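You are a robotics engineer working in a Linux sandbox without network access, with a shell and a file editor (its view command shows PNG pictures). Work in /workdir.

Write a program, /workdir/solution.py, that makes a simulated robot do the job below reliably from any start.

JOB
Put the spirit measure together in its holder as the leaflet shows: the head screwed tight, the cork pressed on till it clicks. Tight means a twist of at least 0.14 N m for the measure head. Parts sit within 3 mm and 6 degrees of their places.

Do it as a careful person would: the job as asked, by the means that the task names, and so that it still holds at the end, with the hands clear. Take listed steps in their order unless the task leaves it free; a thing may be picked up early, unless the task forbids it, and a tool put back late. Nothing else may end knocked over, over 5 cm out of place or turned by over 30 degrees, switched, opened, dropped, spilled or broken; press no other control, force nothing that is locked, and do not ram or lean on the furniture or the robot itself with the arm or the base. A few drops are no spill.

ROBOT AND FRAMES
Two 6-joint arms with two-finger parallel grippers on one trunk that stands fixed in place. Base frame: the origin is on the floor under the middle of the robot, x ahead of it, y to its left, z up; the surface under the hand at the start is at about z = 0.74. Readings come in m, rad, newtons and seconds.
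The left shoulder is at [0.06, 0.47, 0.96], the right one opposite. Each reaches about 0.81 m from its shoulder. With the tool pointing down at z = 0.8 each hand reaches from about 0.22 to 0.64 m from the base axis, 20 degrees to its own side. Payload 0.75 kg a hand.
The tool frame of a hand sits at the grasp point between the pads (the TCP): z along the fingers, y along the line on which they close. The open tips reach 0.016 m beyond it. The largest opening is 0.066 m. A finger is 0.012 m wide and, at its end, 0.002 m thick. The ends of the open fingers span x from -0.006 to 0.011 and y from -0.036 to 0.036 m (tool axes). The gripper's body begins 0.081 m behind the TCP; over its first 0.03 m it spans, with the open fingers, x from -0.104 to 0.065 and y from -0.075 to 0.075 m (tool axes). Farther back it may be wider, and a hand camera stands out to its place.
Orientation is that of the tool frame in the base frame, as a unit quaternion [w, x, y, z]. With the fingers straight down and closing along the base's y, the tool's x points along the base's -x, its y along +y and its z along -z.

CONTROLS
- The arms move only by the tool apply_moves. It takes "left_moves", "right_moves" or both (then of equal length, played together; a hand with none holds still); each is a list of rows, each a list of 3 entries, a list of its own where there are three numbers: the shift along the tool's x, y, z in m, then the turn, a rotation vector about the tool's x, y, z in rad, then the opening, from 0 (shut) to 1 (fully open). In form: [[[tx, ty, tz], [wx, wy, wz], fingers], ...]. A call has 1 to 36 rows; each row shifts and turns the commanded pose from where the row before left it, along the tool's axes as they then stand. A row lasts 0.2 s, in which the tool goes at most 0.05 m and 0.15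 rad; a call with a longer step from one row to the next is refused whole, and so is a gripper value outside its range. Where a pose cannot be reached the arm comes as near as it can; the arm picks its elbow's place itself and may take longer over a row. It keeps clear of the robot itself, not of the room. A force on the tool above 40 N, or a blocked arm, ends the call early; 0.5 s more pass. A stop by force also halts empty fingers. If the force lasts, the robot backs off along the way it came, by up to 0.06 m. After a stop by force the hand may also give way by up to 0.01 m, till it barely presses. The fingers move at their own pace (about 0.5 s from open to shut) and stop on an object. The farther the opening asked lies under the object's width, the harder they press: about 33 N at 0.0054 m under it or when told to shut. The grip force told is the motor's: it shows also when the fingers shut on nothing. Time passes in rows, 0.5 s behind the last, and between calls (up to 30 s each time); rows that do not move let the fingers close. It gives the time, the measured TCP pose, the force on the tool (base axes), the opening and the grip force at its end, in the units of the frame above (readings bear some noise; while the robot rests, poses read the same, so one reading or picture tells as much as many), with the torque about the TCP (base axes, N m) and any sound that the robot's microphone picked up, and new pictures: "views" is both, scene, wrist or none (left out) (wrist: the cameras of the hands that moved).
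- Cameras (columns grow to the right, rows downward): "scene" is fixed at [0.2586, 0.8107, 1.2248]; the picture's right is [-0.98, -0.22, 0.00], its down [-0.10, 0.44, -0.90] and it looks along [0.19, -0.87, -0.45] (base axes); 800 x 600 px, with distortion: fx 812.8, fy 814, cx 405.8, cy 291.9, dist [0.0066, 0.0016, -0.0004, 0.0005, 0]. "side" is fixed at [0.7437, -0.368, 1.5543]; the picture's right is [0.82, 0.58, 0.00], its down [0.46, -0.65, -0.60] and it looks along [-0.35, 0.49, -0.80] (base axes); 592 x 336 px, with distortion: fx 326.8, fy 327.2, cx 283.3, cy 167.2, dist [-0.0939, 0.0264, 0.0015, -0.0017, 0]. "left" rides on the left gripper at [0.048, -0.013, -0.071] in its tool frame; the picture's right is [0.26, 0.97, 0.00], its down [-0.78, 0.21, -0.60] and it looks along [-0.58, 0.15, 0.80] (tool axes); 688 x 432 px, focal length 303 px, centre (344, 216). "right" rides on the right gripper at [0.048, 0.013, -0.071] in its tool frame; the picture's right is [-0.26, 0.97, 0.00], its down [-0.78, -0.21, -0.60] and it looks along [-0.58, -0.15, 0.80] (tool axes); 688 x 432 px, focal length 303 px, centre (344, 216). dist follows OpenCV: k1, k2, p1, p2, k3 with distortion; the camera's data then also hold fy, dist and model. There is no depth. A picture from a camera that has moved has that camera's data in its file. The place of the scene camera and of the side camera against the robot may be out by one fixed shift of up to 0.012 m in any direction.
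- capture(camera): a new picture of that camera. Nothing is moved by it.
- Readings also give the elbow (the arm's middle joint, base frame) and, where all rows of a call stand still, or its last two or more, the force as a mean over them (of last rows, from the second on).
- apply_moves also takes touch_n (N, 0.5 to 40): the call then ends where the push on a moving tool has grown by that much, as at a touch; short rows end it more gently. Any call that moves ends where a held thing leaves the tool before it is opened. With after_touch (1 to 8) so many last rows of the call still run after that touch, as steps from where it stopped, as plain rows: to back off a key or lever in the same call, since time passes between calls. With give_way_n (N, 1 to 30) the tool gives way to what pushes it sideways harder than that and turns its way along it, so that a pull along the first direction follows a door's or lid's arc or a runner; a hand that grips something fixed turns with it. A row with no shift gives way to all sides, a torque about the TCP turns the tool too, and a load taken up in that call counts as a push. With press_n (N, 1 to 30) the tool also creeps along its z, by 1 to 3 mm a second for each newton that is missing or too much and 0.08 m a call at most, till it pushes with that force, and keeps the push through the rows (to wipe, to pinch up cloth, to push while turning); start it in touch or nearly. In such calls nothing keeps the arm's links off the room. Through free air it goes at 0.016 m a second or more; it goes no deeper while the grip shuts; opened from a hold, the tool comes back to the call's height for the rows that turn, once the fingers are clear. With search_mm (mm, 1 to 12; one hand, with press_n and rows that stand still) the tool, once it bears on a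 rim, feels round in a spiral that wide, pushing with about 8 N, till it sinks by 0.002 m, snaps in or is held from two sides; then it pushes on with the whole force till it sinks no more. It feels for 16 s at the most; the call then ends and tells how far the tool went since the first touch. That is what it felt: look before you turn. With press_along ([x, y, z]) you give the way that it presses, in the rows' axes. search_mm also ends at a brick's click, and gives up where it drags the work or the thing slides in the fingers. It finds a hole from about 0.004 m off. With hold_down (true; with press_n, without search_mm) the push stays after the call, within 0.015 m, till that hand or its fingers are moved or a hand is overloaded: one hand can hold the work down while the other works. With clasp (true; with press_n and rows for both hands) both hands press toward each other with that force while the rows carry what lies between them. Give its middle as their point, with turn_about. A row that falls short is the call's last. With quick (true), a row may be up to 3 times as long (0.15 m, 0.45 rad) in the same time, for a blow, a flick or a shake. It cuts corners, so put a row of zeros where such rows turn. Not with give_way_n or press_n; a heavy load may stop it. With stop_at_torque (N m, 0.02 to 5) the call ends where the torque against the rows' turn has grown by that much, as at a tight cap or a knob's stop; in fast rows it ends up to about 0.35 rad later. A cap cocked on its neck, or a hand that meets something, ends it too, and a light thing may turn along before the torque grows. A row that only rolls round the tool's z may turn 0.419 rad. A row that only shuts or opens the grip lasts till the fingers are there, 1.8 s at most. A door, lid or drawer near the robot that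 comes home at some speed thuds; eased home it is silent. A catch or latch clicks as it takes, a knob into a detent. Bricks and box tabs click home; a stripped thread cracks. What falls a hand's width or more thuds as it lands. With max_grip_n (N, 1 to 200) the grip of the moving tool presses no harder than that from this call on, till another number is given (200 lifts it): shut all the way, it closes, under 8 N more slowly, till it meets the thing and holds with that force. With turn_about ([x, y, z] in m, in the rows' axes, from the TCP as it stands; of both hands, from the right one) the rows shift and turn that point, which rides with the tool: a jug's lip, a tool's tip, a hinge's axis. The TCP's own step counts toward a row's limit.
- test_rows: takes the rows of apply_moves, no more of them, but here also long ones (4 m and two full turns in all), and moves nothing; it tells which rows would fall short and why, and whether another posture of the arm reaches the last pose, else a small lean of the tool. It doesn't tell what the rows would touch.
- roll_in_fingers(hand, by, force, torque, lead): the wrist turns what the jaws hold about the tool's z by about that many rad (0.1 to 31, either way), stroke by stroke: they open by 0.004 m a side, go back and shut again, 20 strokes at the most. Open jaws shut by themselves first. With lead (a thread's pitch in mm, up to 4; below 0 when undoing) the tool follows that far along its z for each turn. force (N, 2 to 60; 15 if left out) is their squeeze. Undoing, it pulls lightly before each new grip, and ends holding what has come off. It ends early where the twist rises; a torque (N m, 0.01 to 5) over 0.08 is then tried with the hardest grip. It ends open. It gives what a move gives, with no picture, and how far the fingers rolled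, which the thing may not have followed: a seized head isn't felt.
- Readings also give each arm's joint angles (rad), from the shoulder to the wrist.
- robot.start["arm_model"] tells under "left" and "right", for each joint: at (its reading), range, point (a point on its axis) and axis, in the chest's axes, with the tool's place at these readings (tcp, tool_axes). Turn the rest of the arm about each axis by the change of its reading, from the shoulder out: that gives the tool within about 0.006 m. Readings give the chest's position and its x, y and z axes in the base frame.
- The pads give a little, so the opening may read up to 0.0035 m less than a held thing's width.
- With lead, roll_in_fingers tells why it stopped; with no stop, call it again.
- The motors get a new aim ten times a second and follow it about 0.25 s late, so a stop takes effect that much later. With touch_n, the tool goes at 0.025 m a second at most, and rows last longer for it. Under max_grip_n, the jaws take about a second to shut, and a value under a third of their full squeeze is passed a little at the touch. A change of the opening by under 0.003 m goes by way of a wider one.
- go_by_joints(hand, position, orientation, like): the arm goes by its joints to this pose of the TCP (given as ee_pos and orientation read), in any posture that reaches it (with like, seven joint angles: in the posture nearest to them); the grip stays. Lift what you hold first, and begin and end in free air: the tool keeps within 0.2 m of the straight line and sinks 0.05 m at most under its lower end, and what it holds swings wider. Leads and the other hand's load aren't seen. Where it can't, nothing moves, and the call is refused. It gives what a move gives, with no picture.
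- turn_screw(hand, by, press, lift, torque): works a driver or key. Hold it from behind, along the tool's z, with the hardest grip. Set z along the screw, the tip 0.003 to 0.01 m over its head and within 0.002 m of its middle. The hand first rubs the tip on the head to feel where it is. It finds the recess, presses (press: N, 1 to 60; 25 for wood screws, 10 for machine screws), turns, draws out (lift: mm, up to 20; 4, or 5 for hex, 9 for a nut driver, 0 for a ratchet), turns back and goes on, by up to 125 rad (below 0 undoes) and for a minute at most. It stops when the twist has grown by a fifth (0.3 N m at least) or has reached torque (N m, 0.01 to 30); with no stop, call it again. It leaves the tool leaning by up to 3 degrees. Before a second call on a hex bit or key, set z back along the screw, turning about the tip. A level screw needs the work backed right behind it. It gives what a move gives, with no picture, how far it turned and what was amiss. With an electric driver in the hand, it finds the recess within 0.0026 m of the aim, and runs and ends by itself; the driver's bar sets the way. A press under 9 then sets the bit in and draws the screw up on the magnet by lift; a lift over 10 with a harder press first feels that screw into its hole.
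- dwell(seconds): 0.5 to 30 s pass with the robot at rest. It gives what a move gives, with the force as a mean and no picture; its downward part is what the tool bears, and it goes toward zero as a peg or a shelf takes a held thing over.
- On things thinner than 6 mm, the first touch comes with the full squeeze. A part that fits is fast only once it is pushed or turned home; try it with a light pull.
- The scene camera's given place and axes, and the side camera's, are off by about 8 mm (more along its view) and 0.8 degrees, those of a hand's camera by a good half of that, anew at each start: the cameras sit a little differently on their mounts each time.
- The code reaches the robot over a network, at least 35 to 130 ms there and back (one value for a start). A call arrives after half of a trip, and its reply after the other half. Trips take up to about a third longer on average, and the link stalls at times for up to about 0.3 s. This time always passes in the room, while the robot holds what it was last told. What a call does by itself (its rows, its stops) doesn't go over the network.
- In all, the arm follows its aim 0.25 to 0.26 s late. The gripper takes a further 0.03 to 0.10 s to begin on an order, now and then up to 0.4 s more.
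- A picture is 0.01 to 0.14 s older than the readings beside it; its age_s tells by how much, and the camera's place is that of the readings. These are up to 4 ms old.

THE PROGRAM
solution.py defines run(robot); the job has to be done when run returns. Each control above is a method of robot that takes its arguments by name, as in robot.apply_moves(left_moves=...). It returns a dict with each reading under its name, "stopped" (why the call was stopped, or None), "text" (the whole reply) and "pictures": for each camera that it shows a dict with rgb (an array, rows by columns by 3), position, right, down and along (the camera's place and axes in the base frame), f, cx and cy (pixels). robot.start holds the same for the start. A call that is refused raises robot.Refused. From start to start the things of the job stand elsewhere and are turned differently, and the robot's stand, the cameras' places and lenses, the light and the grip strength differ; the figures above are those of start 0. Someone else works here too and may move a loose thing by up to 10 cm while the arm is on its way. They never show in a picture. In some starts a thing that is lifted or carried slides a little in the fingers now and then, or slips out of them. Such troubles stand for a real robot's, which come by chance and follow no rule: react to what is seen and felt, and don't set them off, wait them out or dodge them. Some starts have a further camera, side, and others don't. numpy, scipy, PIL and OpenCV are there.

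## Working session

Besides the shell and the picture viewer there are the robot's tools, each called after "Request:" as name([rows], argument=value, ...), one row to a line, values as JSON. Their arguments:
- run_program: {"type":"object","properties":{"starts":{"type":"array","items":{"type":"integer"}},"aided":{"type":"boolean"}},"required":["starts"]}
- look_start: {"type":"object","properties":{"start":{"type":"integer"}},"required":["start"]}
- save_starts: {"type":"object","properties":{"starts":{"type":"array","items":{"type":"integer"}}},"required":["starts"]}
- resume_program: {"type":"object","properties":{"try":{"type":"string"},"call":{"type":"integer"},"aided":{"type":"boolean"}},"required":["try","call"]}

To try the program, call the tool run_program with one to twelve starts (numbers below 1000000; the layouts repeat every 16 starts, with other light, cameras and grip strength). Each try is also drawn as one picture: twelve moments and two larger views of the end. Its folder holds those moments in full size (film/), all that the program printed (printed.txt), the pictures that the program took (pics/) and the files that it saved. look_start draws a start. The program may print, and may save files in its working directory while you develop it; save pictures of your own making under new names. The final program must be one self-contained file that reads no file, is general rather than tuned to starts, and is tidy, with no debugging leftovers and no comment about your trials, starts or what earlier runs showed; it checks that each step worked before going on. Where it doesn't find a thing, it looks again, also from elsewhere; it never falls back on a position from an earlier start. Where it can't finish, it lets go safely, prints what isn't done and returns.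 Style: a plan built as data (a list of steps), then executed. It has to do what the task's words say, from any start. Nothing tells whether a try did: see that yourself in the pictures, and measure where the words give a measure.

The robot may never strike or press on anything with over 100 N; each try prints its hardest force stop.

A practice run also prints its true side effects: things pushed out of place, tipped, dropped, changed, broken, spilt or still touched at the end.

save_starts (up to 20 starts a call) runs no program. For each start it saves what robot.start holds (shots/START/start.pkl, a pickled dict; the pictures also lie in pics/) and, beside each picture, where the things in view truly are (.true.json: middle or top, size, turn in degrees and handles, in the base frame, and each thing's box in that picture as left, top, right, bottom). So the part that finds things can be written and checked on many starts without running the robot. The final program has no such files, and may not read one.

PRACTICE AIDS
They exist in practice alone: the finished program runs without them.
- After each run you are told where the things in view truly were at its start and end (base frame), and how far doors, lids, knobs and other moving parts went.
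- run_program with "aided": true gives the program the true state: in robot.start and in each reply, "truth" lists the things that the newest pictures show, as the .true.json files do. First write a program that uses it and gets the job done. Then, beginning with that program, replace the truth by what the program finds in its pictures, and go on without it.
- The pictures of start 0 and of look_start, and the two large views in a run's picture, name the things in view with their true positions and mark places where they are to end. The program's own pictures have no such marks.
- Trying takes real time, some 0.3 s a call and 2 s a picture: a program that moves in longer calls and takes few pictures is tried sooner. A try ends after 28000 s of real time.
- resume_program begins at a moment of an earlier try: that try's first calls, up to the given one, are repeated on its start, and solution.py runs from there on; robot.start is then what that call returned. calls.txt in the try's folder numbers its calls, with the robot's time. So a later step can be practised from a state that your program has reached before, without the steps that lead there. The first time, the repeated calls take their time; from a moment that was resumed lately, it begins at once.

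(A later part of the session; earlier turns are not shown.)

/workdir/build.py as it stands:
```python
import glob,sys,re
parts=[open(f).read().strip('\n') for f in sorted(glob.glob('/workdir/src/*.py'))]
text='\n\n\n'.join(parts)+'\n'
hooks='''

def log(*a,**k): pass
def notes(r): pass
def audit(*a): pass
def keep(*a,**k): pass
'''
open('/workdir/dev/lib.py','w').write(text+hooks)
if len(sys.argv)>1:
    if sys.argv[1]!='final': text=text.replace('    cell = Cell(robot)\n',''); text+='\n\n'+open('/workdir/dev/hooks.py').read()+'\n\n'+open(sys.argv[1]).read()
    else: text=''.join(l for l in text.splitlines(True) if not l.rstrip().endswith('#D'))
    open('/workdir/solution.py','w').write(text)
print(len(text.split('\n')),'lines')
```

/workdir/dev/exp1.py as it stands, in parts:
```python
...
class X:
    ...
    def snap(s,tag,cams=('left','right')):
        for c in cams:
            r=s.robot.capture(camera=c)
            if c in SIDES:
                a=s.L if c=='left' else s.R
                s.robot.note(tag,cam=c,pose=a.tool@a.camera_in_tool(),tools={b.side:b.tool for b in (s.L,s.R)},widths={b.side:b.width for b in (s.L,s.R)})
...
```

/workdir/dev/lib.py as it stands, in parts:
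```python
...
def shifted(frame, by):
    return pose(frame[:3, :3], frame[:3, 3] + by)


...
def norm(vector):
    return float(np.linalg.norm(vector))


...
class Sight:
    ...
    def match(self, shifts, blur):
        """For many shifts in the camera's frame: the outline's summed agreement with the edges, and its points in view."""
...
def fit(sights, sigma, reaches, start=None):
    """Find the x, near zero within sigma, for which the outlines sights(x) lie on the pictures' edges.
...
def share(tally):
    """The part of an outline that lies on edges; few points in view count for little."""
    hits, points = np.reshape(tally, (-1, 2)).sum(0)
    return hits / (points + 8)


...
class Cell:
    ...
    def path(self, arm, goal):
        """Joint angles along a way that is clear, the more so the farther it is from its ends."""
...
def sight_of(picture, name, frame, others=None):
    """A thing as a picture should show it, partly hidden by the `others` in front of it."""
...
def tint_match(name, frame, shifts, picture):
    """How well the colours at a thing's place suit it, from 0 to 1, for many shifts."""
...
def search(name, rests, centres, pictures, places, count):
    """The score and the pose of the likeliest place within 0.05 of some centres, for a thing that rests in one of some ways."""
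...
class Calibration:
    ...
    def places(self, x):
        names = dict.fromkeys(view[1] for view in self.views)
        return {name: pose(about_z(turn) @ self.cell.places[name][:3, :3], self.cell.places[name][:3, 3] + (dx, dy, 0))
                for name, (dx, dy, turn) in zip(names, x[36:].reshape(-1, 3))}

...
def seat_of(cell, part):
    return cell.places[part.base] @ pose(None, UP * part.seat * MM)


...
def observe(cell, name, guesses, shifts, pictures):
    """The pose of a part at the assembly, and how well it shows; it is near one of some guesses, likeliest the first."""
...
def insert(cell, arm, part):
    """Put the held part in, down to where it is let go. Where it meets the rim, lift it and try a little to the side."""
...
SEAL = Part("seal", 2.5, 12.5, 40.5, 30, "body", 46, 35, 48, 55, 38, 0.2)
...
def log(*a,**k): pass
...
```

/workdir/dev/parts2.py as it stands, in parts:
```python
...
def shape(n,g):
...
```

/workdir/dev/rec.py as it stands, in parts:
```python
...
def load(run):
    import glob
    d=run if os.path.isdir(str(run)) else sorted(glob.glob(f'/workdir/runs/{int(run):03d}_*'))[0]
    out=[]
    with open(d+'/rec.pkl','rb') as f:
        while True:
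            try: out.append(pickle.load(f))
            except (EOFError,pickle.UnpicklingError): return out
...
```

View /workdir/pics/a.png

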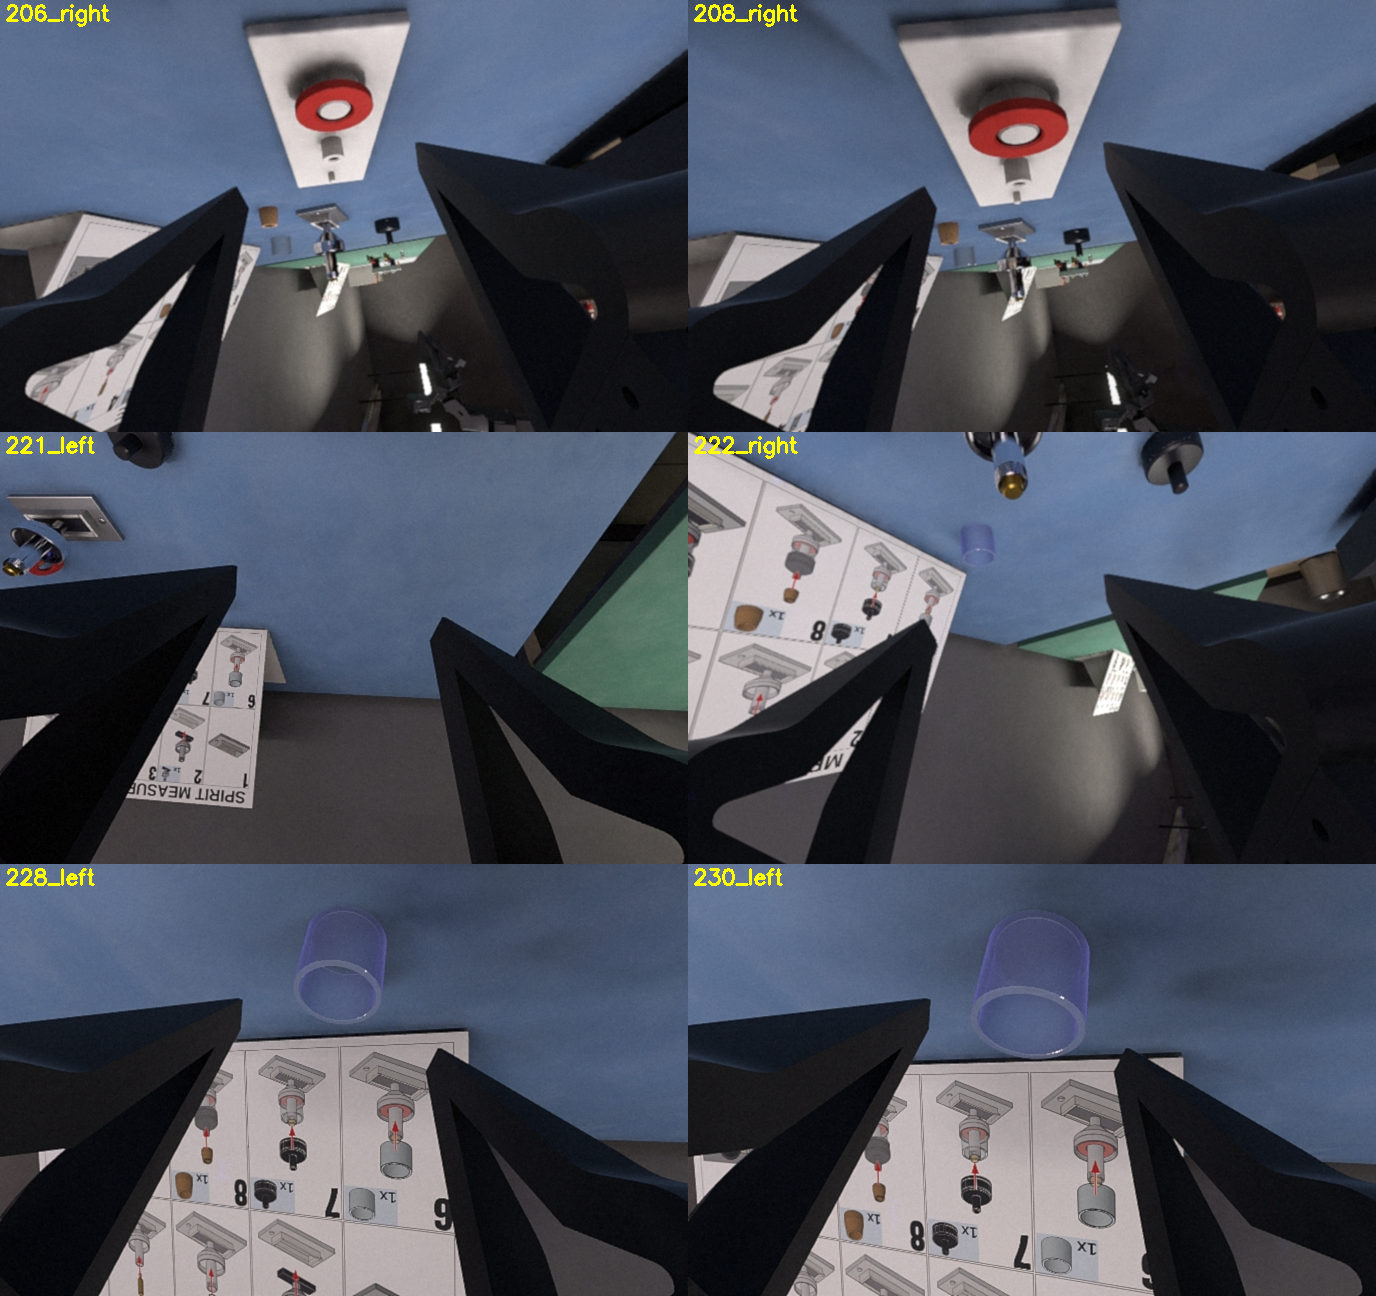

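```bash
cd /workdir/runs; grep -c SLIPPED 0*/log.txt | grep -v ":0"; grep -h -B3 -A6 "SLIPPED" 02[4-9]*/log.txt | cut -c1-210 | head -70; echo; for d in 028*; do awk '/^FIT/{p=$2} /\| seal/{s=$0} /^SEATED/{ if(p=="chamber") print "chamber",$0; if(p=="seal") print "seal",$0, substr(prev,1,0)}' $d/log.txt; done
```

```text
028_start51/log.txt:1
028_start61/log.txt:1
   TRUE seal [0.529, 0.029, 0.851] -115.0 0 err [-3.6  4.5 -0.9] body err [-5.3  3.2  0. ] 0
  land 0.8,0.6,-0.0 -0.9,0.3,0.8 0.7,-1.4,-2.2 0.4,0.1,2.9 -0.3,1.4,-0.0 -0.3,-0.2,0.4 rot [-0. -2.  3.]
STOP right stopped in row 1 (right hand): the held thing left the tool; the commanded pose is now the measured one []
SLIPPED
  anchors 0/0 49/68 89/136 131/205 | seal 0.28 22/89 44/130 moved [ 0.7  0.  43.5] axis [0.02 0.03] size [-0.6 -1.5]
  anchors 0/0 49/68 84/110 116/177 | seal 0.62 36/64 102/132 moved [-1.  -1.2 -1. ] axis [-0.55 -0.16] size [0.2 0.4]
   TRUE seal [0.529, 0.028, 0.841] -102.0 37 err [-6.7  3.6  0.1] body err [-6.3  4.2  0. ] 0
SEATED (array([-1. , -1.2, 45. ]), 0.61)
FIT seal left 0.38 tilt 0.48 t 378.4
  sight seal 0.66 [ 2.2 -0.5 -0.1]
--
  anchors 0/0 78/94 81/138 98/146 | seal 0.13 20/167 5/32 moved [ 0.3  1.7 -1.1] axis [0.02 0.02] size [-0.4 -0.5]
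   TRUE seal [0.482, 0.08, 0.863] -127.0 26 err [ -2.1  -0.5 -13.8] body err [-2.3 -1.8  0. ] 0
  land 0.2,0.7,1.1 -0.9,-0.2,-0.1 0.7,-0.4,0.3 0.2,0.2,0.6 rot [ 9. -2.  2.]
SLIPPED
  anchors 79/94 27/43 106/165 91/196 | seal 0.39 18/49 37/74 moved [-0.1  0.1  2.4] axis [ 0.01 -0.02] size [-1.7 -2.1]
  anchors 79/94 27/43 100/149 90/168 | seal 0.73 41/57 99/113 moved [ 2.1  0.1 -1.8] axis [ 0.44 -0.1 ] size [0.8 2. ]
   TRUE seal [0.482, 0.08, 0.841] -122.0 26 err [-1.1 -0.9 -0.6] body err [-2.3 -1.8  0. ] 0
SEATED (array([ 2.1,  0.1, 44.2]), 0.47)
FIT seal left 0.23 tilt 0.6 t 509.7
  sight seal 0.82 [-0.2 -0.5  0. ]

seal SEATED (array([-0.2, -1.1,  0.4]), 0.0) 
chamber SEATED (array([0.4, 0.3, 0.2]), 0.01)
seal SEATED (array([-0.2, -1.5,  0.3]), 0.0) 
chamber SEATED (array([0.3, 0.7, 0.1]), 0.01)
seal SEATED (array([-1. , -1.2, 45. ]), 0.61) 
seal SEATED (array([-0.1, -0.1,  0.2]), 0.01) 
chamber SEATED (array([0. , 0.6, 0.2]), 0.0)
seal SEATED (array([-1. ,  0.2,  0.5]), 0.01) 
chamber SEATED (array([ 0.9, -0.4,  0.4]), 0.0)
seal SEATED (array([-0.3,  0.2,  0.2]), 0.02) 
chamber SEATED (array([0.1, 0.2, 0.7]), 0.01)
seal SEATED (array([ 1.6, -0.2,  0.6]), 0.02) 
chamber SEATED (array([-0.1,  0.9,  0.2]), 0.01)
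seal SEATED (array([-0.8, -0.6,  0.3]), 0.01) 
chamber SEATED (array([-0.8, -0.3,  0.5]), 0.01)
seal SEATED (array([-0.4,  0.1,  0.2]), 0.01) 
chamber SEATED (array([-0.1, -0.3,  0.3]), 0.02)
seal SEATED (array([ 2.1,  0.1, 44.2]), 0.47) 
seal SEATED (array([-0.9, -0.4, -0.3]), 0.01) 
chamber SEATED (array([-0.9,  0.4,  0.8]), 0.01)
seal SEATED (array([ 0.1,  0.7, -0.4]), 0.02) 
chamber SEATED (array([-0.7,  1.2,  0.3]), 0.01)
```

```bash
cd /workdir/runs/031_start64; python - <<'EOF'
import cv2,numpy as np
a=cv2.imread('film/07_409s.png'); print(a.shape); h,w=a.shape[:2]
c=lambda im:cv2.resize(im[int(.5*h):int(.75*h),int(.38*w):int(.6*w)],None,fx=3.5*600/h,fy=3.5*600/h,interpolation=cv2.INTER_CUBIC)
top=np.hstack([c(a),c(cv2.imread('film/10_822s.png'))])
ims=[cv2.imread(f'pics/{n}.png') for n in ['243_left','244_right']]
bot=np.hstack(ims); top=cv2.resize(top,(bot.shape[1],int(top.shape[0]*bot.shape[1]/top.shape[1])))
cv2.imwrite('/workdir/pics/a.png',np.vstack([top,bot]))
EOF
```

```text
(400, 640, 3)
```

View /workdir/pics/a.png

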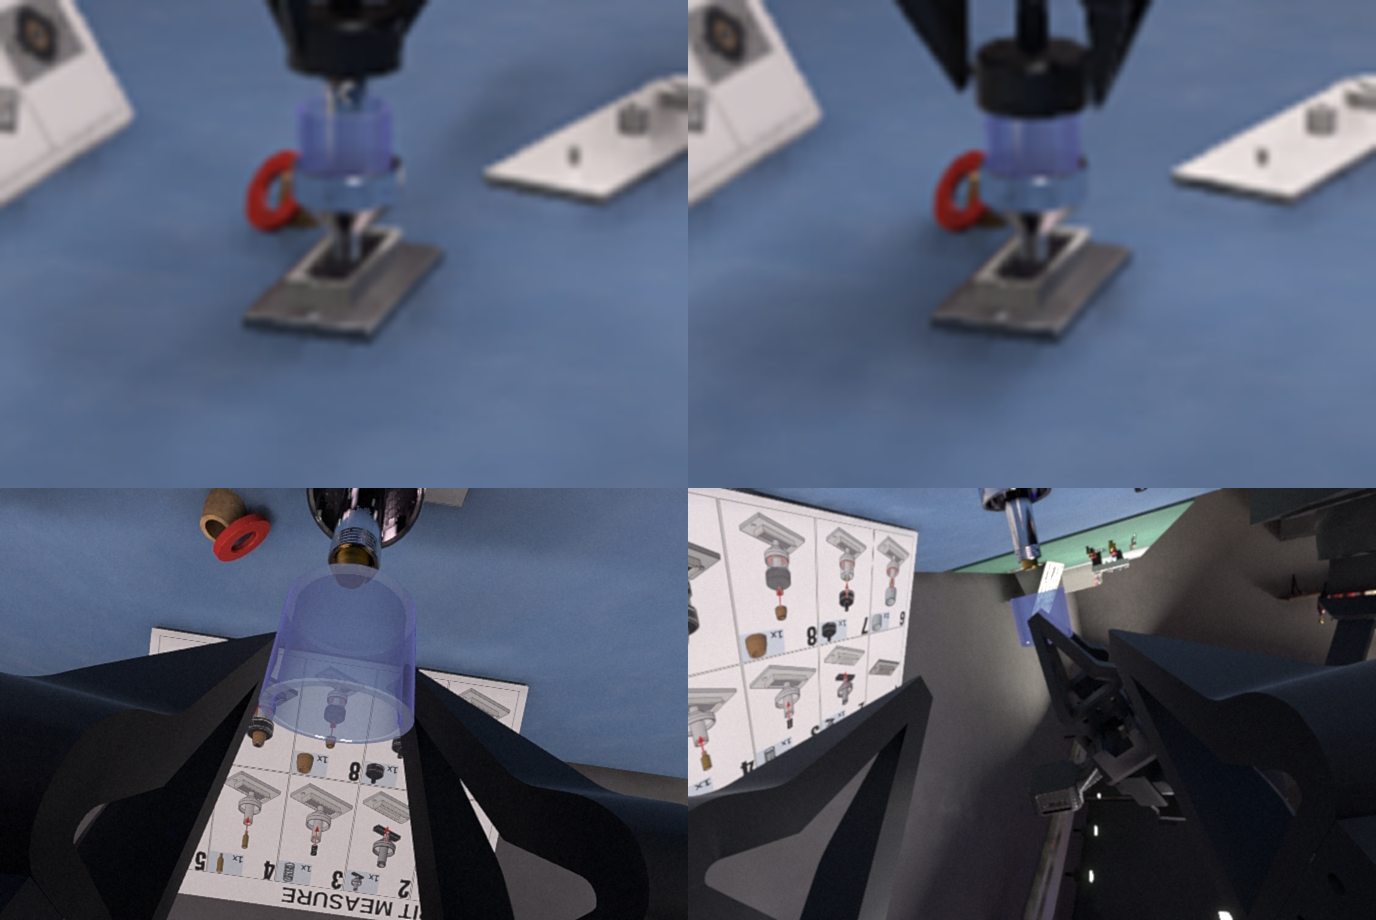

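```bash
cd /workdir/runs; grep -c "left the tool" 0*/log.txt 0*/printed.txt 2>/dev/null| grep -v ":0"; ls -d 0* | wc -l; ls -d 0* | tr '\n' ' '; grep -h -B4 -A3 "left the tool" 0*/log.txt | cut -c1-200 | head -60; cat ../dev/tail7.py; grep -v anchors 030*/log.txt | cut -c1-170 | head -50
```

```text
013_start2/log.txt:1
013_start6/log.txt:1
020_start5/log.txt:1
022_start32/log.txt:1
028_start50/log.txt:2
028_start51/log.txt:1
028_start58/log.txt:1
87
002_start14 003_start0 004_start0 005_start0 006_start0 007_start0 008_start0 009_start0 010_start0 011_start1 011_start14 011_start3 011_start9 012_start0 012_start10 012_start11 012_start12 012_start13 012_start15 012_start2 012_start4 012_start5 012_start6 012_start7 012_start8 013_start0 013_start10 013_start2 013_start3 013_start6 013_start7 014_start0 014_start7 015_start7 016_start2 016_start7 017_start7 018_start1 018_start4 019_start0 019_start10 019_start2 020_start0 020_start10 020_start2 020_start5 021_start16 021_start18 021_start19 021_start21 021_start23 021_start26 022_start32 022_start34 022_start35 022_start36 022_start39 022_start40 022_start42 022_start44 023_start9 024_start17 024_start20 024_start22 024_start24 024_start25 024_start27 024_start29 024_start30 024_start31 024_start37 025_start0 026_start0 027_start0 028_start48 028_start50 028_start51 028_start53 028_start55 028_start58 028_start59 028_start60 028_start61 028_start63 029_start58 030_start58 031_start64   creep [ 0.5 -0.7 -0.2]
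  creep [ 0.8 -0.3  0.4]
  creep [-1.1  0.3 -1.1]
  creep [1.3 2.  3.1]
STOP right stopped in row 9 (right hand): the held thing left the tool; the commanded pose is now the measured one []
LOST seal
find again seal [np.float64(0.08738304183597793)] [[ 0.      0.      1.    ]
 [ 0.4704 -0.0495  0.748 ]]
--
  creep [-1.6  0.4 -1.8]
  creep [-0.6  0.6 -1.4]
  creep [0.4 0.3 0.8]
  grip chamber True 0.0412 7.9
STOP left stopped in row 8 (left hand): the held thing left the tool; the commanded pose is now the measured one []
LOST chamber
find again chamber [np.float64(0.24312290561109817), np.float64(0.30023913749023123)] [[-1.      0.      0.    ]
 [ 0.4806  0.0113  0.769 ]]
--
  creep 6.0 [-0.7  0.1  0. ]
  creep 2.8 [0.7 0.4 0. ]
  creep 0.0 [1.5 0.9 0. ]
  creep 0.2 [0.5 0.1 0. ]
STOP right stopped in row 1 (right hand): the held thing left the tool; the commanded pose is now the measured one []
Traceback (most recent call last):
  File "solution.py", line 1606, in run
    f(cell,*a)
--
   TRUE seal [0.477, 0.079, 0.86] -124.0 2 err [ 4.1 -0.5 -1.2] body err [ 3.2 -2.9 -1.2] 0
  line_up 2 [-0.003  0.    -0.   ] tilt 0.53
  anchors 16/18 0/0 81/155 70/117 | seal 0.74 127/173 52/60 moved [-0.   0.2  0.1] axis [0.   0.03] size [-0.7  0.8]
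   TRUE seal [0.478, 0.078, 0.853] -124.0 2 err [ 3.9 -1.2 -0.8] body err [ 3.2 -2.9 -1.2] 0
STOP right stopped in row 1 (right hand): the held thing left the tool; the commanded pose is now the measured one []
  down 16 0.2,-0.3,52,0 -0.2,-0.9,48,-0 0.5,1.1,48,3 0.8,0.6,41,2 0.5,0.8,39,6 -0.9,-0.4,30,-5 -0.9,-0.4,30,-5
  anchors 39/88 0/0 82/229 64/106 | seal 0.24 43/125 7/47 moved [1.4 1.9 9.7] axis [-0.11 -0.26] size [-0.1 -0.4]
   TRUE seal [0.476, 0.078, 0.84] -127.0 38 err [ 5.1 -0.6 -4.7] body err [ 4.2 -2.9 -1.2] 1
--
  land -0.2,-0.9,2.2 -0.2,-2.4,-1.1 1.0,1.5,-0.6 -0.6,0.2,1.5 rot [ 4.  0. -4.]
  anchors 48/66 0/0 98/158 67/111 | seal 0.6 124/176 19/31 moved [0.8 0.4 0.4] axis [ 0.01 -0.  ] size [0.4 0.5]
   TRUE seal [0.478, -0.021, 0.854] -132.0 0 err [-0.3  3.6 -1.3] body err [-1.4  3.1  0. ] 0
  land 1.5,-0.7,0.0 -1.0,-0.9,1.1 1.0,0.6,-0.3 -0.9,1.4,-0.2 -0.5,-0.4,0.4 1.2,-0.2,1.1 -1.7,0.4,-0.8 0.9,0.1,-1.1 rot [ 3.  1. -4.]
STOP right stopped in row 1 (right hand): the held thing left the tool; the commanded pose is now the measured one []
  down 13 0.9,0.1,51,-0 0.9,-0.3,48,1 1.1,-0.5,46,2 0.9,0.9,42,3 -0.3,0.1,39,3 -0.1,-0.1,37,5 -1.3,-1.4,31,-10 -1.3,-1.4,31,-10
  anchors 145/182 0/0 146/255 64/126 | seal 0.24 24/113 14/45 moved [3.8 1.1 6.7] axis [-0.01 -0.01] size [0.8 0.1]
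   TRUE seal [0.479, -0.021, 0.84] -127.0 25 err [ 1.4  2.7 -7.1] body err [-0.4  4.1  0. ] 0
--
  down 16 -0.4,0.5,53,0 -0.7,-0.3,48,-1 0.7,0.2,45,0 0.9,0.6,43,2 1.2,0.5,40,3 0.4,0.5,37,4 0.6,0.7,35,6 0.0,0.3,33,7 -0.6,-0.1,30,6
  anchors 118/154 0/0 118/218 75/116 | seal 0.2 36/119 5/43 moved [3.2 1.6 6.2] axis [-0.   -0.02] size [-0.5 -0.2]
   TRUE seal [0.478, -0.022, 0.839] -113.0 32 err [ 2.2  5.1 -7. ] body err [-0.4  4.1  0. ] 0
  in False [-0.6 -0.1 29.7] axis [-0.01 -0.01] t 576.7
STOP right stopped in row 3 (right hand): the held thing left the tool; the commanded pose is now the measured one []
  anchors 109/131 0/0 99/161 90/137 | seal 0.15 19/178 10/48 moved [-1.  -0.5 -0.3] axis [0.04 0.03] size [ 0.2 -0.2]
   TRUE seal [0.477, -0.024, 0.87] -114.0 28 err [ -5.   -0.7 -15.9] body err [-1.4  4.1  0. ] 0
  line_up 1 [0.002 0.    0.   ] tilt 0.35
--
  land 0.6,-0.3,4.0 0.3,0.6,0.1 rot [2. 1. 5.]
  anchors 0/0 0/0 79/105 81/125 | seal 0.64 156/193 28/50 moved [ 0.4  0.1 -0.2] axis [-0. -0.] size [-1.   0.2]
   TRUE seal [0.529, 0.029, 0.851] -115.0 0 err [-3.6  4.5 -0.9] body err [-5.3  3.2  0. ] 0
  land 0.8,0.6,-0.0 -0.9,0.3,0.8 0.7,-1.4,-2.2 0.4,0.1,2.9 -0.3,1.4,-0.0 -0.3,-0.2,0.4 rot [-0. -2.  3.]
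STOP right stopped in row 1 (right hand): the held thing left the tool; the commanded pose is now the measured one []
SLIPPED
def ring_test(cell):
    part=SEAL; choice=choose(cell,part,seat_of(cell,part)); arm=choice.arm
    take(cell,part,choice); carry(cell,arm,part,0.0)
    for F in (3,6,10,15,22):
        arm.grip(0,F); arm.send([arm.aim]*4,free=False); p=cell.robot.capture(camera=arm.side)['pictures'][arm.side]
        cv2.imwrite(f'ring{F:02d}.png',np.asarray(p['rgb'])[...,::-1]); log('FORCE',F,arm.width,arm.reply[arm.side+'_grip_force'],notes(arm.reply)); 
        if arm.width<0.0385: break
        arm.load_width=arm.width
    measure_load(cell,arm)
    seat=seat_of(cell,part)[:3,3]; arm.allowance=UP*3*MM
    for dx,dy in ((0,0),(1,0),(-1,0),(0,1),(0,-1),(1.5,0),(0,1.5)):
        log('OFFSET',dx,dy); line_up(cell,arm,part,(part.mouth+10)*MM,0); centre=seat+np.array([dx,dy,0])*MM
        hover(cell,arm,part,centre,(part.mouth+7)*MM,0,1.2*MM); measure_load(cell,arm,0.004,0.12,0.6)
        hover(cell,arm,part,centre,(part.mouth+4.5)*MM,0,0.45*MM); let_down(cell,arm,part,centre); log('  in',is_in(cell,arm,part))
        lift_to(cell,arm,part,(part.mouth+10)*MM); measure_load(cell,arm)
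def variant():
    PLAN[5:]=[('x',ring_test)]
def probe(cell): pass
def leave(cell): pass
  sight seal 0.82 [ 1.1  0.5 -1. ]
  sight seal 0.81 [-0.  -0.1 -0.4]
  grip seal True 0.0412 2.0
  watch 25 [-0.07  0.19  0.02] own [-0.06 -0.05  0.06]
   TRUE seal [0.478, 0.03, 0.866] -94.0 1 err [ 1.6 -0.1 -1.3] body err [ 0.6 -0.6  0. ] 0
FORCE 3 0.0412 2.1 []
FORCE 6 0.0409 5.6 []
FORCE 10 0.0407 9.0 []
FORCE 15 0.0405 15.6 []
FORCE 22 0.0405 19.6 []
   TRUE seal [0.477, 0.028, 0.861] -94.0 2 err [ 1.5  0.5 -0.9] body err [ 0.6 -0.6  0. ] 0
OFFSET 0 0
  line_up 1 [0.001 0.002 0.   ] tilt 0.48
  land 0.6,-0.5,2.9 -0.7,0.4,0.3 rot [-4. -1. -8.]
   TRUE seal [0.477, 0.03, 0.852] -94.0 0 err [ 1.5 -0.5 -0. ] body err [ 0.6 -0.6  0. ] 0
  land 1.1,0.4,0.0 -0.6,-1.1,-1.4 -0.2,0.5,0.8 -0.3,-0.6,0.5 -0.2,-0.6,-0.5 0.0,0.5,-1.7 2.4,-1.5,1.8 -2.2,0.7,-1.1 rot [-5.  2. -2.]
  down 12 -2.2,0.7,51,0 -1.3,0.0,47,-0 1.2,0.1,47,4 4.2,0.7,47,8 2.3,1.0,47,9 -1.0,1.2,47,9 -1.0,1.2,47,9
  in False
   TRUE seal [0.475, 0.027, 0.855] -94.0 1 err [ 1.2 -0.5 -1.1] body err [ 1.6 -0.6  0. ] 0
OFFSET 1 0
  line_up 1 [-0.003  0.002  0.   ] tilt 0.49
  land 0.0,1.2,0.4 rot [2. 3. 3.]
   TRUE seal [0.478, 0.031, 0.852] -94.0 0 err [ 3.2  0.7 -0.3] body err [ 1.6 -0.6  0. ] 0
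  land -0.6,0.9,1.6 1.0,1.0,0.1 -0.2,0.4,0.3 rot [ 6. -0.  1.]
  down 12 -0.2,0.4,53,-0 0.4,1.0,49,0 0.3,0.5,47,2 -0.3,-0.4,42,1 -0.4,-0.4,38,1 -0.6,-0.8,32,0 -0.3,-0.3,31,1
   TRUE seal [0.478, 0.029, 0.829] -94.0 1 err [ 2.2 -0.6 -0.9] body err [ 1.6 -0.6  0. ] 1
  in True
   TRUE seal [0.477, 0.027, 0.855] -94.0 2 err [ 1.7  0.1 -0.7] body err [ 0.6 -0.6  0. ] 0
OFFSET -1 0
  line_up 1 [ 0.007 -0.008  0.   ] tilt 0.47
  land 2.2,0.9,9.4 -1.1,0.9,0.2 -0.6,0.9,-0.5 rot [ 11. -10.  -3.]
   TRUE seal [0.476, 0.03, 0.852] -94.0 1 err [ 1.7  0.6 -1.1] body err [ 0.6 -0.6  0. ] 0
  land -0.9,0.7,0.2 -0.4,-1.7,0.6 -1.3,-0.2,-0.5 -0.2,-0.6,0.1 0.4,1.3,-0.9 1.6,-0.3,-0.0 0.0,0.3,-0.6 rot [ 13. -12.  -5.]
  down 12 0.0,0.3,52,-0 0.1,0.1,48,0 1.7,0.4,47,3 3.4,1.1,47,7 1.7,1.2,47,9 -0.4,0.9,47,9 -1.0,0.6,47,9
  in False
   TRUE seal [0.472, 0.028, 0.857] -94.0 1 err [ 1.3 -0.3 -1.1] body err [ 0.6 -0.6  0. ] 0
OFFSET 0 1
  line_up 1 [-0.01   0.001  0.   ] tilt 0.49
  land 1.5,0.4,-8.2 -0.8,0.9,-2.0 -0.6,0.7,0.1 rot [ 3. -4. -1.]
   TRUE seal [0.477, 0.031, 0.852] -94.0 0 err [ 1.5  0.1 -0.4] body err [ 0.6 -0.6  0. ] 0
  land 0.9,-0.3,1.1 -1.0,1.7,-0.6 1.0,-2.1,0.2 -1.4,0.5,-0.2 -0.2,1.0,0.8 0.5,1.1,0.8 1.3,-1.2,-2.0 -2.7,0.1,0.6 rot [-1. -4.  0.]
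  down 13 -2.7,0.1,53,0 -1.4,-1.1,47,-2 1.0,-0.7,47,2 3.9,0.3,47,6 3.4,0.9,47,9 -0.1,0.9,47,9 -1.2,0.6,47,9 -1.2,0.6,47,9
  in False
   TRUE seal [0.473, 0.031, 0.857] -94.0 1 err [ 1.2 -0.2 -0.5] body err [ 0.6 -0.6  0. ] 0
OFFSET 0 -1
  line_up 1 [-0.001 -0.     0.   ] tilt 0.48
  land -0.2,-2.5,1.0 0.5,-0.3,1.0 rot [ 2. -4. 10.]
   TRUE seal [0.478, 0.029, 0.853] -93.0 0 err [ 2.  -0.4 -0.3] body err [ 0.6 -0.6  0. ] 0
  land -0.6,0.2,0.9 0.9,-0.2,0.3 -1.3,1.7,-0.2 2.5,-1.6,0.0 -0.7,0.0,-1.0 0.3,-0.3,2.0 -1.3,-0.2,-1.0 -0.3,-0.9,1.4 rot [ 2. -1.  5.]
  down 14 -0.3,-0.9,54,-0 -0.5,-1.4,47,-3 0.5,-0.9,47,1 2.4,1.0,47,5 4.7,-0.0,46,8 1.5,-0.1,46,9 0.6,-0.2,45,8 0.3,-0.1,44,8
```

```bash
cd /workdir/runs; python - <<'EOF'
import glob,re,numpy as np
n=0
for f in sorted(glob.glob('02[1248]*/log.txt')):
    want=None; out=[]
    for l in open(f):
        m=re.match(r'  grip (\w+) True',l)
        if m: want=m[1]; continue
        m=re.search(r'\| (\w+) ([\d.]+) .* moved \[(.*?)\] axis \[(.*?)\]',l)
        if m and want==m[1]:
            mv=np.array(m[3].split(),float); ax=np.array(m[4].split(),float); n+=1
            if np.linalg.norm(mv)>3.5 or np.linalg.norm(ax)>.09: out.append(f'{want} {m[2]} {mv} {ax}')
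            want=None
    if out: print(f[:11],' | '.join(out))
print(n)
EOF
```

```text
022_start32 seal 0.58 [-0.4  0.9 -0.2] [-0.04  0.14]
022_start35 head 0.61 [ 1.9 -1.1 -5.6] [-0.03 -0.01]
022_start36 seal 0.65 [2.9 3.3 1.6] [-0.03  0.02]
022_start39 plunger 0.66 [-1.5 -0.7 -6.4] [-0.01  0.03] | chamber 0.67 [-2.2  2.2  2.5] [0. 0.]
022_start40 plunger 0.7 [-0.9  3.6  0.3] [-0.01 -0.01] | seal 0.67 [1.3 2.5 4.8] [-0.07  0.04]
022_start42 plunger 0.62 [-1.8  1.5 -2.7] [-0.02  0.  ] | seal 0.6 [-3.4 -0.3  1. ] [-0.03  0.  ] | seal 0.59 [-1.4  2.2  1. ] [-0.03 -0.11] | seal 0.66 [-2.9  1.7  1.1] [-0.02 -0.01] | seal 0.59 [-4.   1.1  4.7] [-0.09  0.  ] | head 0.59 [-1.7  0.8 -4.8] [-0.02 -0.01]
022_start44 spring 0.47 [3.7 2.2 0.7] [-0.01 -0.01]
024_start17 spring 0.43 [-0.2  3.7 -1.5] [ 0.01 -0.01] | plunger 0.62 [-1.9 -1.1  3.1] [-0.01 -0.  ] | seal 0.69 [-2.8 -0.4  3. ] [-0.   -0.01]
024_start20 seal 0.55 [0.7 1.2 3.8] [-0.03  0.02]
024_start22 spring 0.39 [3.2 4.1 0.7] [-0.03 -0.01]
024_start24 seal 0.66 [-1.2  0.9  5.5] [-0.01 -0.01] | cork 0.68 [-2.5 -1.   4.6] [ 0.01 -0.03]
024_start25 seal 0.62 [-1.1  2.   3. ] [-0.02 -0.01]
024_start30 chamber 0.52 [-3.8  2.9 -1.7] [-0.02  0.  ]
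024_start31 seal 0.62 [2.5 1.6 4.4] [-0.01 -0.01]
028_start48 chamber 0.6 [-2.   3.1 -0. ] [-0.   -0.01]
028_start50 spring 0.42 [3.1 2.9 1.4] [-0.02 -0.02] | chamber 0.47 [-1.8  2.1  3.4] [-0.01 -0.01]
028_start51 seal 0.63 [-1.9  1.5  3.2] [0.01 0.01]
028_start55 body 0.67 [ 0.4 -0.9  0.4] [ 0.15 -0.05] | seal 0.63 [-1.1  2.2  2.9] [-0.   -0.02]
028_start60 body 0.59 [-1.2 -0.4 -4.6] [ 0. -0.] | plunger 0.69 [-0.5  1.4 -6.9] [-0.   -0.01] | seal 0.65 [-3.5 -1.4 -3.3] [-0.02  0.  ]
028_start61 spring 0.45 [-1.5  2.4  2.5] [-0.02 -0.  ] | seal 0.69 [-3.4 -2.   3.8] [-0. -0.]
028_start63 spring 0.38 [-2.1  0.3  6.4] [-0.03 -0.01] | plunger 0.65 [-2.2 -1.   3. ] [-0.   -0.01] | seal 0.5 [-4.8 -3.2  6.6] [-0.01 -0.01]
197
```

```bash
cd /workdir/dev; python ../build.py >/dev/null; cat > q2.py <<'EOF'
import sys; sys.path.insert(0,'/workdir/dev')
import lib, snap, glob, re, numpy as np
from lib import *
np.set_printoptions(precision=1,suppress=True,linewidth=200)
def zfit(picture,name,frame,places,sz):
    def moved(x): return shifted(frame,x[:3])
    x,_,t=fit(lambda x:[sight_of(picture,name,moved(x),places)],[0.003,0.003,sz],[5,4,3,2,2]); return x*1e3,share(t)
for d in sorted(glob.glob('/workdir/runs/028*')):
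    fs=sorted(glob.glob(d+'/keep/*')); seen=set()
    for i,f in enumerate(fs[:-1]):
        m=re.search(r'sight_up_(\w+)',f)
        if m and 'observe' in fs[i+1] and m[1] not in seen:
            name=m[1]; seen.add(name); D=snap.load(f); O=snap.load(fs[i+1]); c=D['cell']
            fr,sc=observe(O['cell'],name,O['guesses'],O['shifts'],O['pictures'])
            a,sa=zfit(D['pictures'][0],name,c.places[name],c.places,0.0007); b,sb=zfit(D['pictures'][0],name,c.places[name],c.places,0.004)
            print(name,d[-2:],'z tight %.1f (%.2f) free %.1f (%.2f)'%(a[2],sa,b[2],sb),'predicted %.1f'%(b[2]-a[2]),'seen later %.1f'%((fr-O['guesses'][0])[2,3]*1e3),flush=True)
EOF
cat > q3.py <<'EOF'
import sys; sys.path.insert(0,'/workdir/dev')
import lib, snap, glob, re, numpy as np
from lib import *
for d in sorted(glob.glob('/workdir/runs/028*')):
    for f in sorted(glob.glob(d+'/keep/*observe_seal*')):
        O=snap.load(f); c=O['cell']
        if any(a.load for a in c.arms) or len(O['guesses'])>1: continue
        seat=seat_of(c,SEAL); fr,sc=observe(c,'seal',O['guesses'],O['shifts'],O['pictures'])
        print(d[-2:],f[-20:],'score %.2f z %.1f'%(sc,(fr-seat)[2,3]*1e3),[round(float(tint_match('seal',fr,np.zeros((1,3)),p)[0]),2) for p in O['pictures']],[round(float(tint_match('seal',seat,np.zeros((1,3)),p)[0]),2) for p in O['pictures']],flush=True)
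    f=sorted(glob.glob(d+'/keep/*observe_plunger*'))[-1]; O=snap.load(f); c=O['cell']; seat=seat_of(c,SEAL)
    print('     empty cup',[round(float(tint_match('seal',seat,np.zeros((1,3)),p)[0]),2) for p in O['pictures']])
EOF
(timeout 250 python q2.py | sort > /tmp/q2.txt) & timeout 250 python q3.py; wait; cat /tmp/q2.txt
```

```text
48 030_observe_seal.pkl score 0.59 z 0.4 [0.4, 0.69] [0.25, 0.67]
     empty cup [0.0, 0.0]
50 094_observe_seal.pkl score 0.56 z 0.3 [0.29, 0.69] [0.27, 0.69]
     empty cup [0.0, 0.0]
51 029_observe_seal.pkl score 0.22 z 0.0 [0.0, 0.0] [0.0, 0.0]
51 036_observe_seal.pkl score 0.65 z 0.2 [0.53, 0.37] [0.53, 0.38]
     empty cup [0.0, 0.0]
53 032_observe_seal.pkl score 0.58 z 0.3 [0.27, 0.67] [0.27, 0.68]
     empty cup [0.0, 0.0]
55 064_observe_seal.pkl score 0.59 z 0.2 [0.56, 0.18] [0.57, 0.2]
     empty cup [0.0, 0.0]
58 060_observe_seal.pkl score 0.59 z 0.5 [0.78, 0.35] [0.77, 0.3]
     empty cup [0.0, 0.0]
59 030_observe_seal.pkl score 0.61 z 0.3 [0.39, 0.7] [0.38, 0.65]
     empty cup [0.0, 0.0]
60 030_observe_seal.pkl score 0.59 z 0.2 [0.33, 0.7] [0.33, 0.69]
     empty cup [0.0, 0.0]
61 041_observe_seal.pkl score 0.38 z 2.4 [0.0, 0.0] [0.0, 0.0]
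61 056_observe_seal.pkl score 0.52 z -0.3 [0.64, 0.43] [0.58, 0.53]
     empty cup [0.0, 0.0]
63 048_observe_seal.pkl score 0.59 z 0.2 [0.2, 0.6] [0.2, 0.59]
     empty cup [0.0, 0.0]
body 48 z tight -0.2 (0.57) free -0.2 (0.58) predicted -0.0 seen later -0.6
body 50 z tight -1.2 (0.66) free -1.3 (0.65) predicted -0.2 seen later 0.2
body 51 z tight -0.3 (0.70) free -0.3 (0.69) predicted -0.0 seen later -0.0
body 53 z tight -0.3 (0.64) free -0.3 (0.64) predicted -0.0 seen later -0.6
body 55 z tight -0.6 (0.67) free -0.7 (0.67) predicted -0.1 seen later 0.4
body 58 z tight -0.3 (0.55) free -0.2 (0.56) predicted 0.0 seen later -1.1
body 59 z tight 0.0 (0.65) free 0.0 (0.66) predicted 0.0 seen later -1.3
body 60 z tight 0.2 (0.61) free 0.2 (0.61) predicted 0.0 seen later -4.6
body 61 z tight -0.3 (0.57) free -0.3 (0.57) predicted -0.1 seen later -1.1
body 63 z tight 0.2 (0.47) free 0.2 (0.48) predicted 0.0 seen later 0.7
chamber 48 z tight -0.4 (0.71) free -0.4 (0.71) predicted -0.0 seen later -0.0
chamber 50 z tight -0.4 (0.69) free -0.4 (0.70) predicted -0.0 seen later 3.3
chamber 51 z tight -0.3 (0.73) free -0.3 (0.72) predicted -0.0 seen later 2.1
chamber 53 z tight -1.0 (0.72) free -1.1 (0.73) predicted -0.1 seen later 0.3
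chamber 55 z tight -0.2 (0.69) free -0.2 (0.69) predicted -0.0 seen later 0.1
chamber 58 z tight 0.1 (0.72) free 0.1 (0.72) predicted 0.0 seen later 0.7
chamber 59 z tight -0.0 (0.82) free -0.0 (0.82) predicted -0.0 seen later -2.3
chamber 60 z tight -0.4 (0.62) free -0.4 (0.62) predicted -0.0 seen later 2.8
chamber 61 z tight -0.2 (0.73) free -0.3 (0.72) predicted -0.0 seen later 2.7
chamber 63 z tight 0.0 (0.63) free 0.0 (0.63) predicted -0.0 seen later -1.9
cork 48 z tight -0.5 (0.89) free -0.6 (0.89) predicted -0.0 seen later -0.8
cork 50 z tight -0.1 (0.88) free -0.1 (0.88) predicted -0.0 seen later 0.6
cork 51 z tight 0.0 (0.91) free 0.0 (0.91) predicted 0.0 seen later 1.3
cork 53 z tight -0.2 (0.90) free -0.2 (0.90) predicted -0.0 seen later -0.4
cork 55 z tight -1.2 (0.80) free -1.4 (0.82) predicted -0.2 seen later 1.0
cork 59 z tight 0.0 (0.88) free 0.0 (0.88) predicted 0.0 seen later -0.9
cork 60 z tight -0.6 (0.88) free -0.6 (0.88) predicted -0.0 seen later -0.5
cork 61 z tight -0.2 (0.80) free -0.3 (0.80) predicted -0.1 seen later -0.3
cork 63 z tight -0.7 (0.87) free -0.8 (0.89) predicted -0.1 seen later 2.2
head 48 z tight -0.5 (0.66) free -0.6 (0.67) predicted -0.0 seen later -0.4
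head 50 z tight -0.4 (0.76) free -0.5 (0.76) predicted -0.0 seen later 1.1
head 51 z tight -0.7 (0.67) free -0.7 (0.67) predicted -0.0 seen later 0.7
head 53 z tight -0.6 (0.76) free -0.6 (0.76) predicted -0.0 seen later -0.9
head 55 z tight -0.9 (0.72) free -0.9 (0.72) predicted -0.0 seen later -0.1
head 58 z tight -0.6 (0.67) free -0.6 (0.67) predicted -0.0 seen later 0.1
head 59 z tight -0.6 (0.70) free -0.6 (0.71) predicted -0.0 seen later -1.3
head 60 z tight -0.9 (0.66) free -0.9 (0.65) predicted -0.0 seen later -0.2
head 61 z tight -0.6 (0.77) free -0.6 (0.77) predicted -0.0 seen later -0.3
head 63 z tight -0.3 (0.63) free -0.3 (0.63) predicted -0.0 seen later -0.2
plunger 48 z tight -0.6 (0.76) free -1.1 (0.76) predicted -0.5 seen later -1.2
plunger 50 z tight -0.6 (0.74) free -1.6 (0.74) predicted -1.0 seen later 0.5
plunger 51 z tight -0.7 (0.80) free -1.0 (0.81) predicted -0.3 seen later 1.3
plunger 53 z tight -0.3 (0.74) free -1.2 (0.74) predicted -0.9 seen later -0.3
plunger 55 z tight -0.9 (0.68) free -2.5 (0.74) predicted -1.5 seen later 0.1
plunger 58 z tight 0.3 (0.79) free 0.5 (0.79) predicted 0.2 seen later 0.7
plunger 59 z tight -0.2 (0.80) free -0.5 (0.80) predicted -0.3 seen later -0.5
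plunger 60 z tight 0.0 (0.78) free 0.0 (0.78) predicted 0.0 seen later -6.9
plunger 61 z tight -0.9 (0.76) free -1.5 (0.75) predicted -0.5 seen later 1.3
plunger 63 z tight -0.4 (0.78) free -0.9 (0.77) predicted -0.5 seen later 3.2
seal 48 z tight -0.2 (0.78) free -0.2 (0.80) predicted -0.0 seen later 1.5
seal 50 z tight -1.2 (0.80) free -1.4 (0.81) predicted -0.2 seen later 2.8
seal 51 z tight -0.5 (0.80) free -0.5 (0.80) predicted -0.0 seen later 1.8
seal 53 z tight -0.5 (0.82) free -0.5 (0.83) predicted -0.1 seen later 1.7
seal 55 z tight -0.5 (0.77) free -0.5 (0.78) predicted -0.1 seen later 2.9
seal 58 z tight -0.5 (0.82) free -0.5 (0.81) predicted -0.1 seen later 0.6
seal 59 z tight -0.1 (0.80) free -0.1 (0.80) predicted -0.0 seen later 0.8
seal 60 z tight -0.4 (0.81) free -0.4 (0.81) predicted -0.0 seen later -3.3
seal 61 z tight -0.3 (0.75) free -0.3 (0.75) predicted -0.0 seen later 3.8
seal 63 z tight 1.3 (0.39) free 5.5 (0.84) predicted 4.2 seen later 6.5
spring 48 z tight -0.2 (0.46) free -0.3 (0.45) predicted -0.1 seen later -1.4
spring 50 z tight -0.1 (0.41) free -1.2 (0.35) predicted -1.1 seen later 1.4
spring 51 z tight -0.4 (0.54) free -0.8 (0.58) predicted -0.5 seen later 0.1
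spring 53 z tight -0.4 (0.39) free -0.5 (0.43) predicted -0.1 seen later -1.4
spring 55 z tight -0.1 (0.40) free -1.2 (0.62) predicted -1.1 seen later -0.8
spring 58 z tight -0.1 (0.56) free -0.3 (0.57) predicted -0.1 seen later 1.1
spring 59 z tight -0.6 (0.49) free -1.2 (0.53) predicted -0.6 seen later 1.7
spring 60 z tight 0.0 (0.51) free 0.2 (0.54) predicted 0.1 seen later -0.0
spring 61 z tight -0.8 (0.37) free -2.2 (0.45) predicted -1.4 seen later 2.5
spring 63 z tight 0.0 (0.48) free 0.9 (0.55) predicted 0.9 seen later 2.0
```

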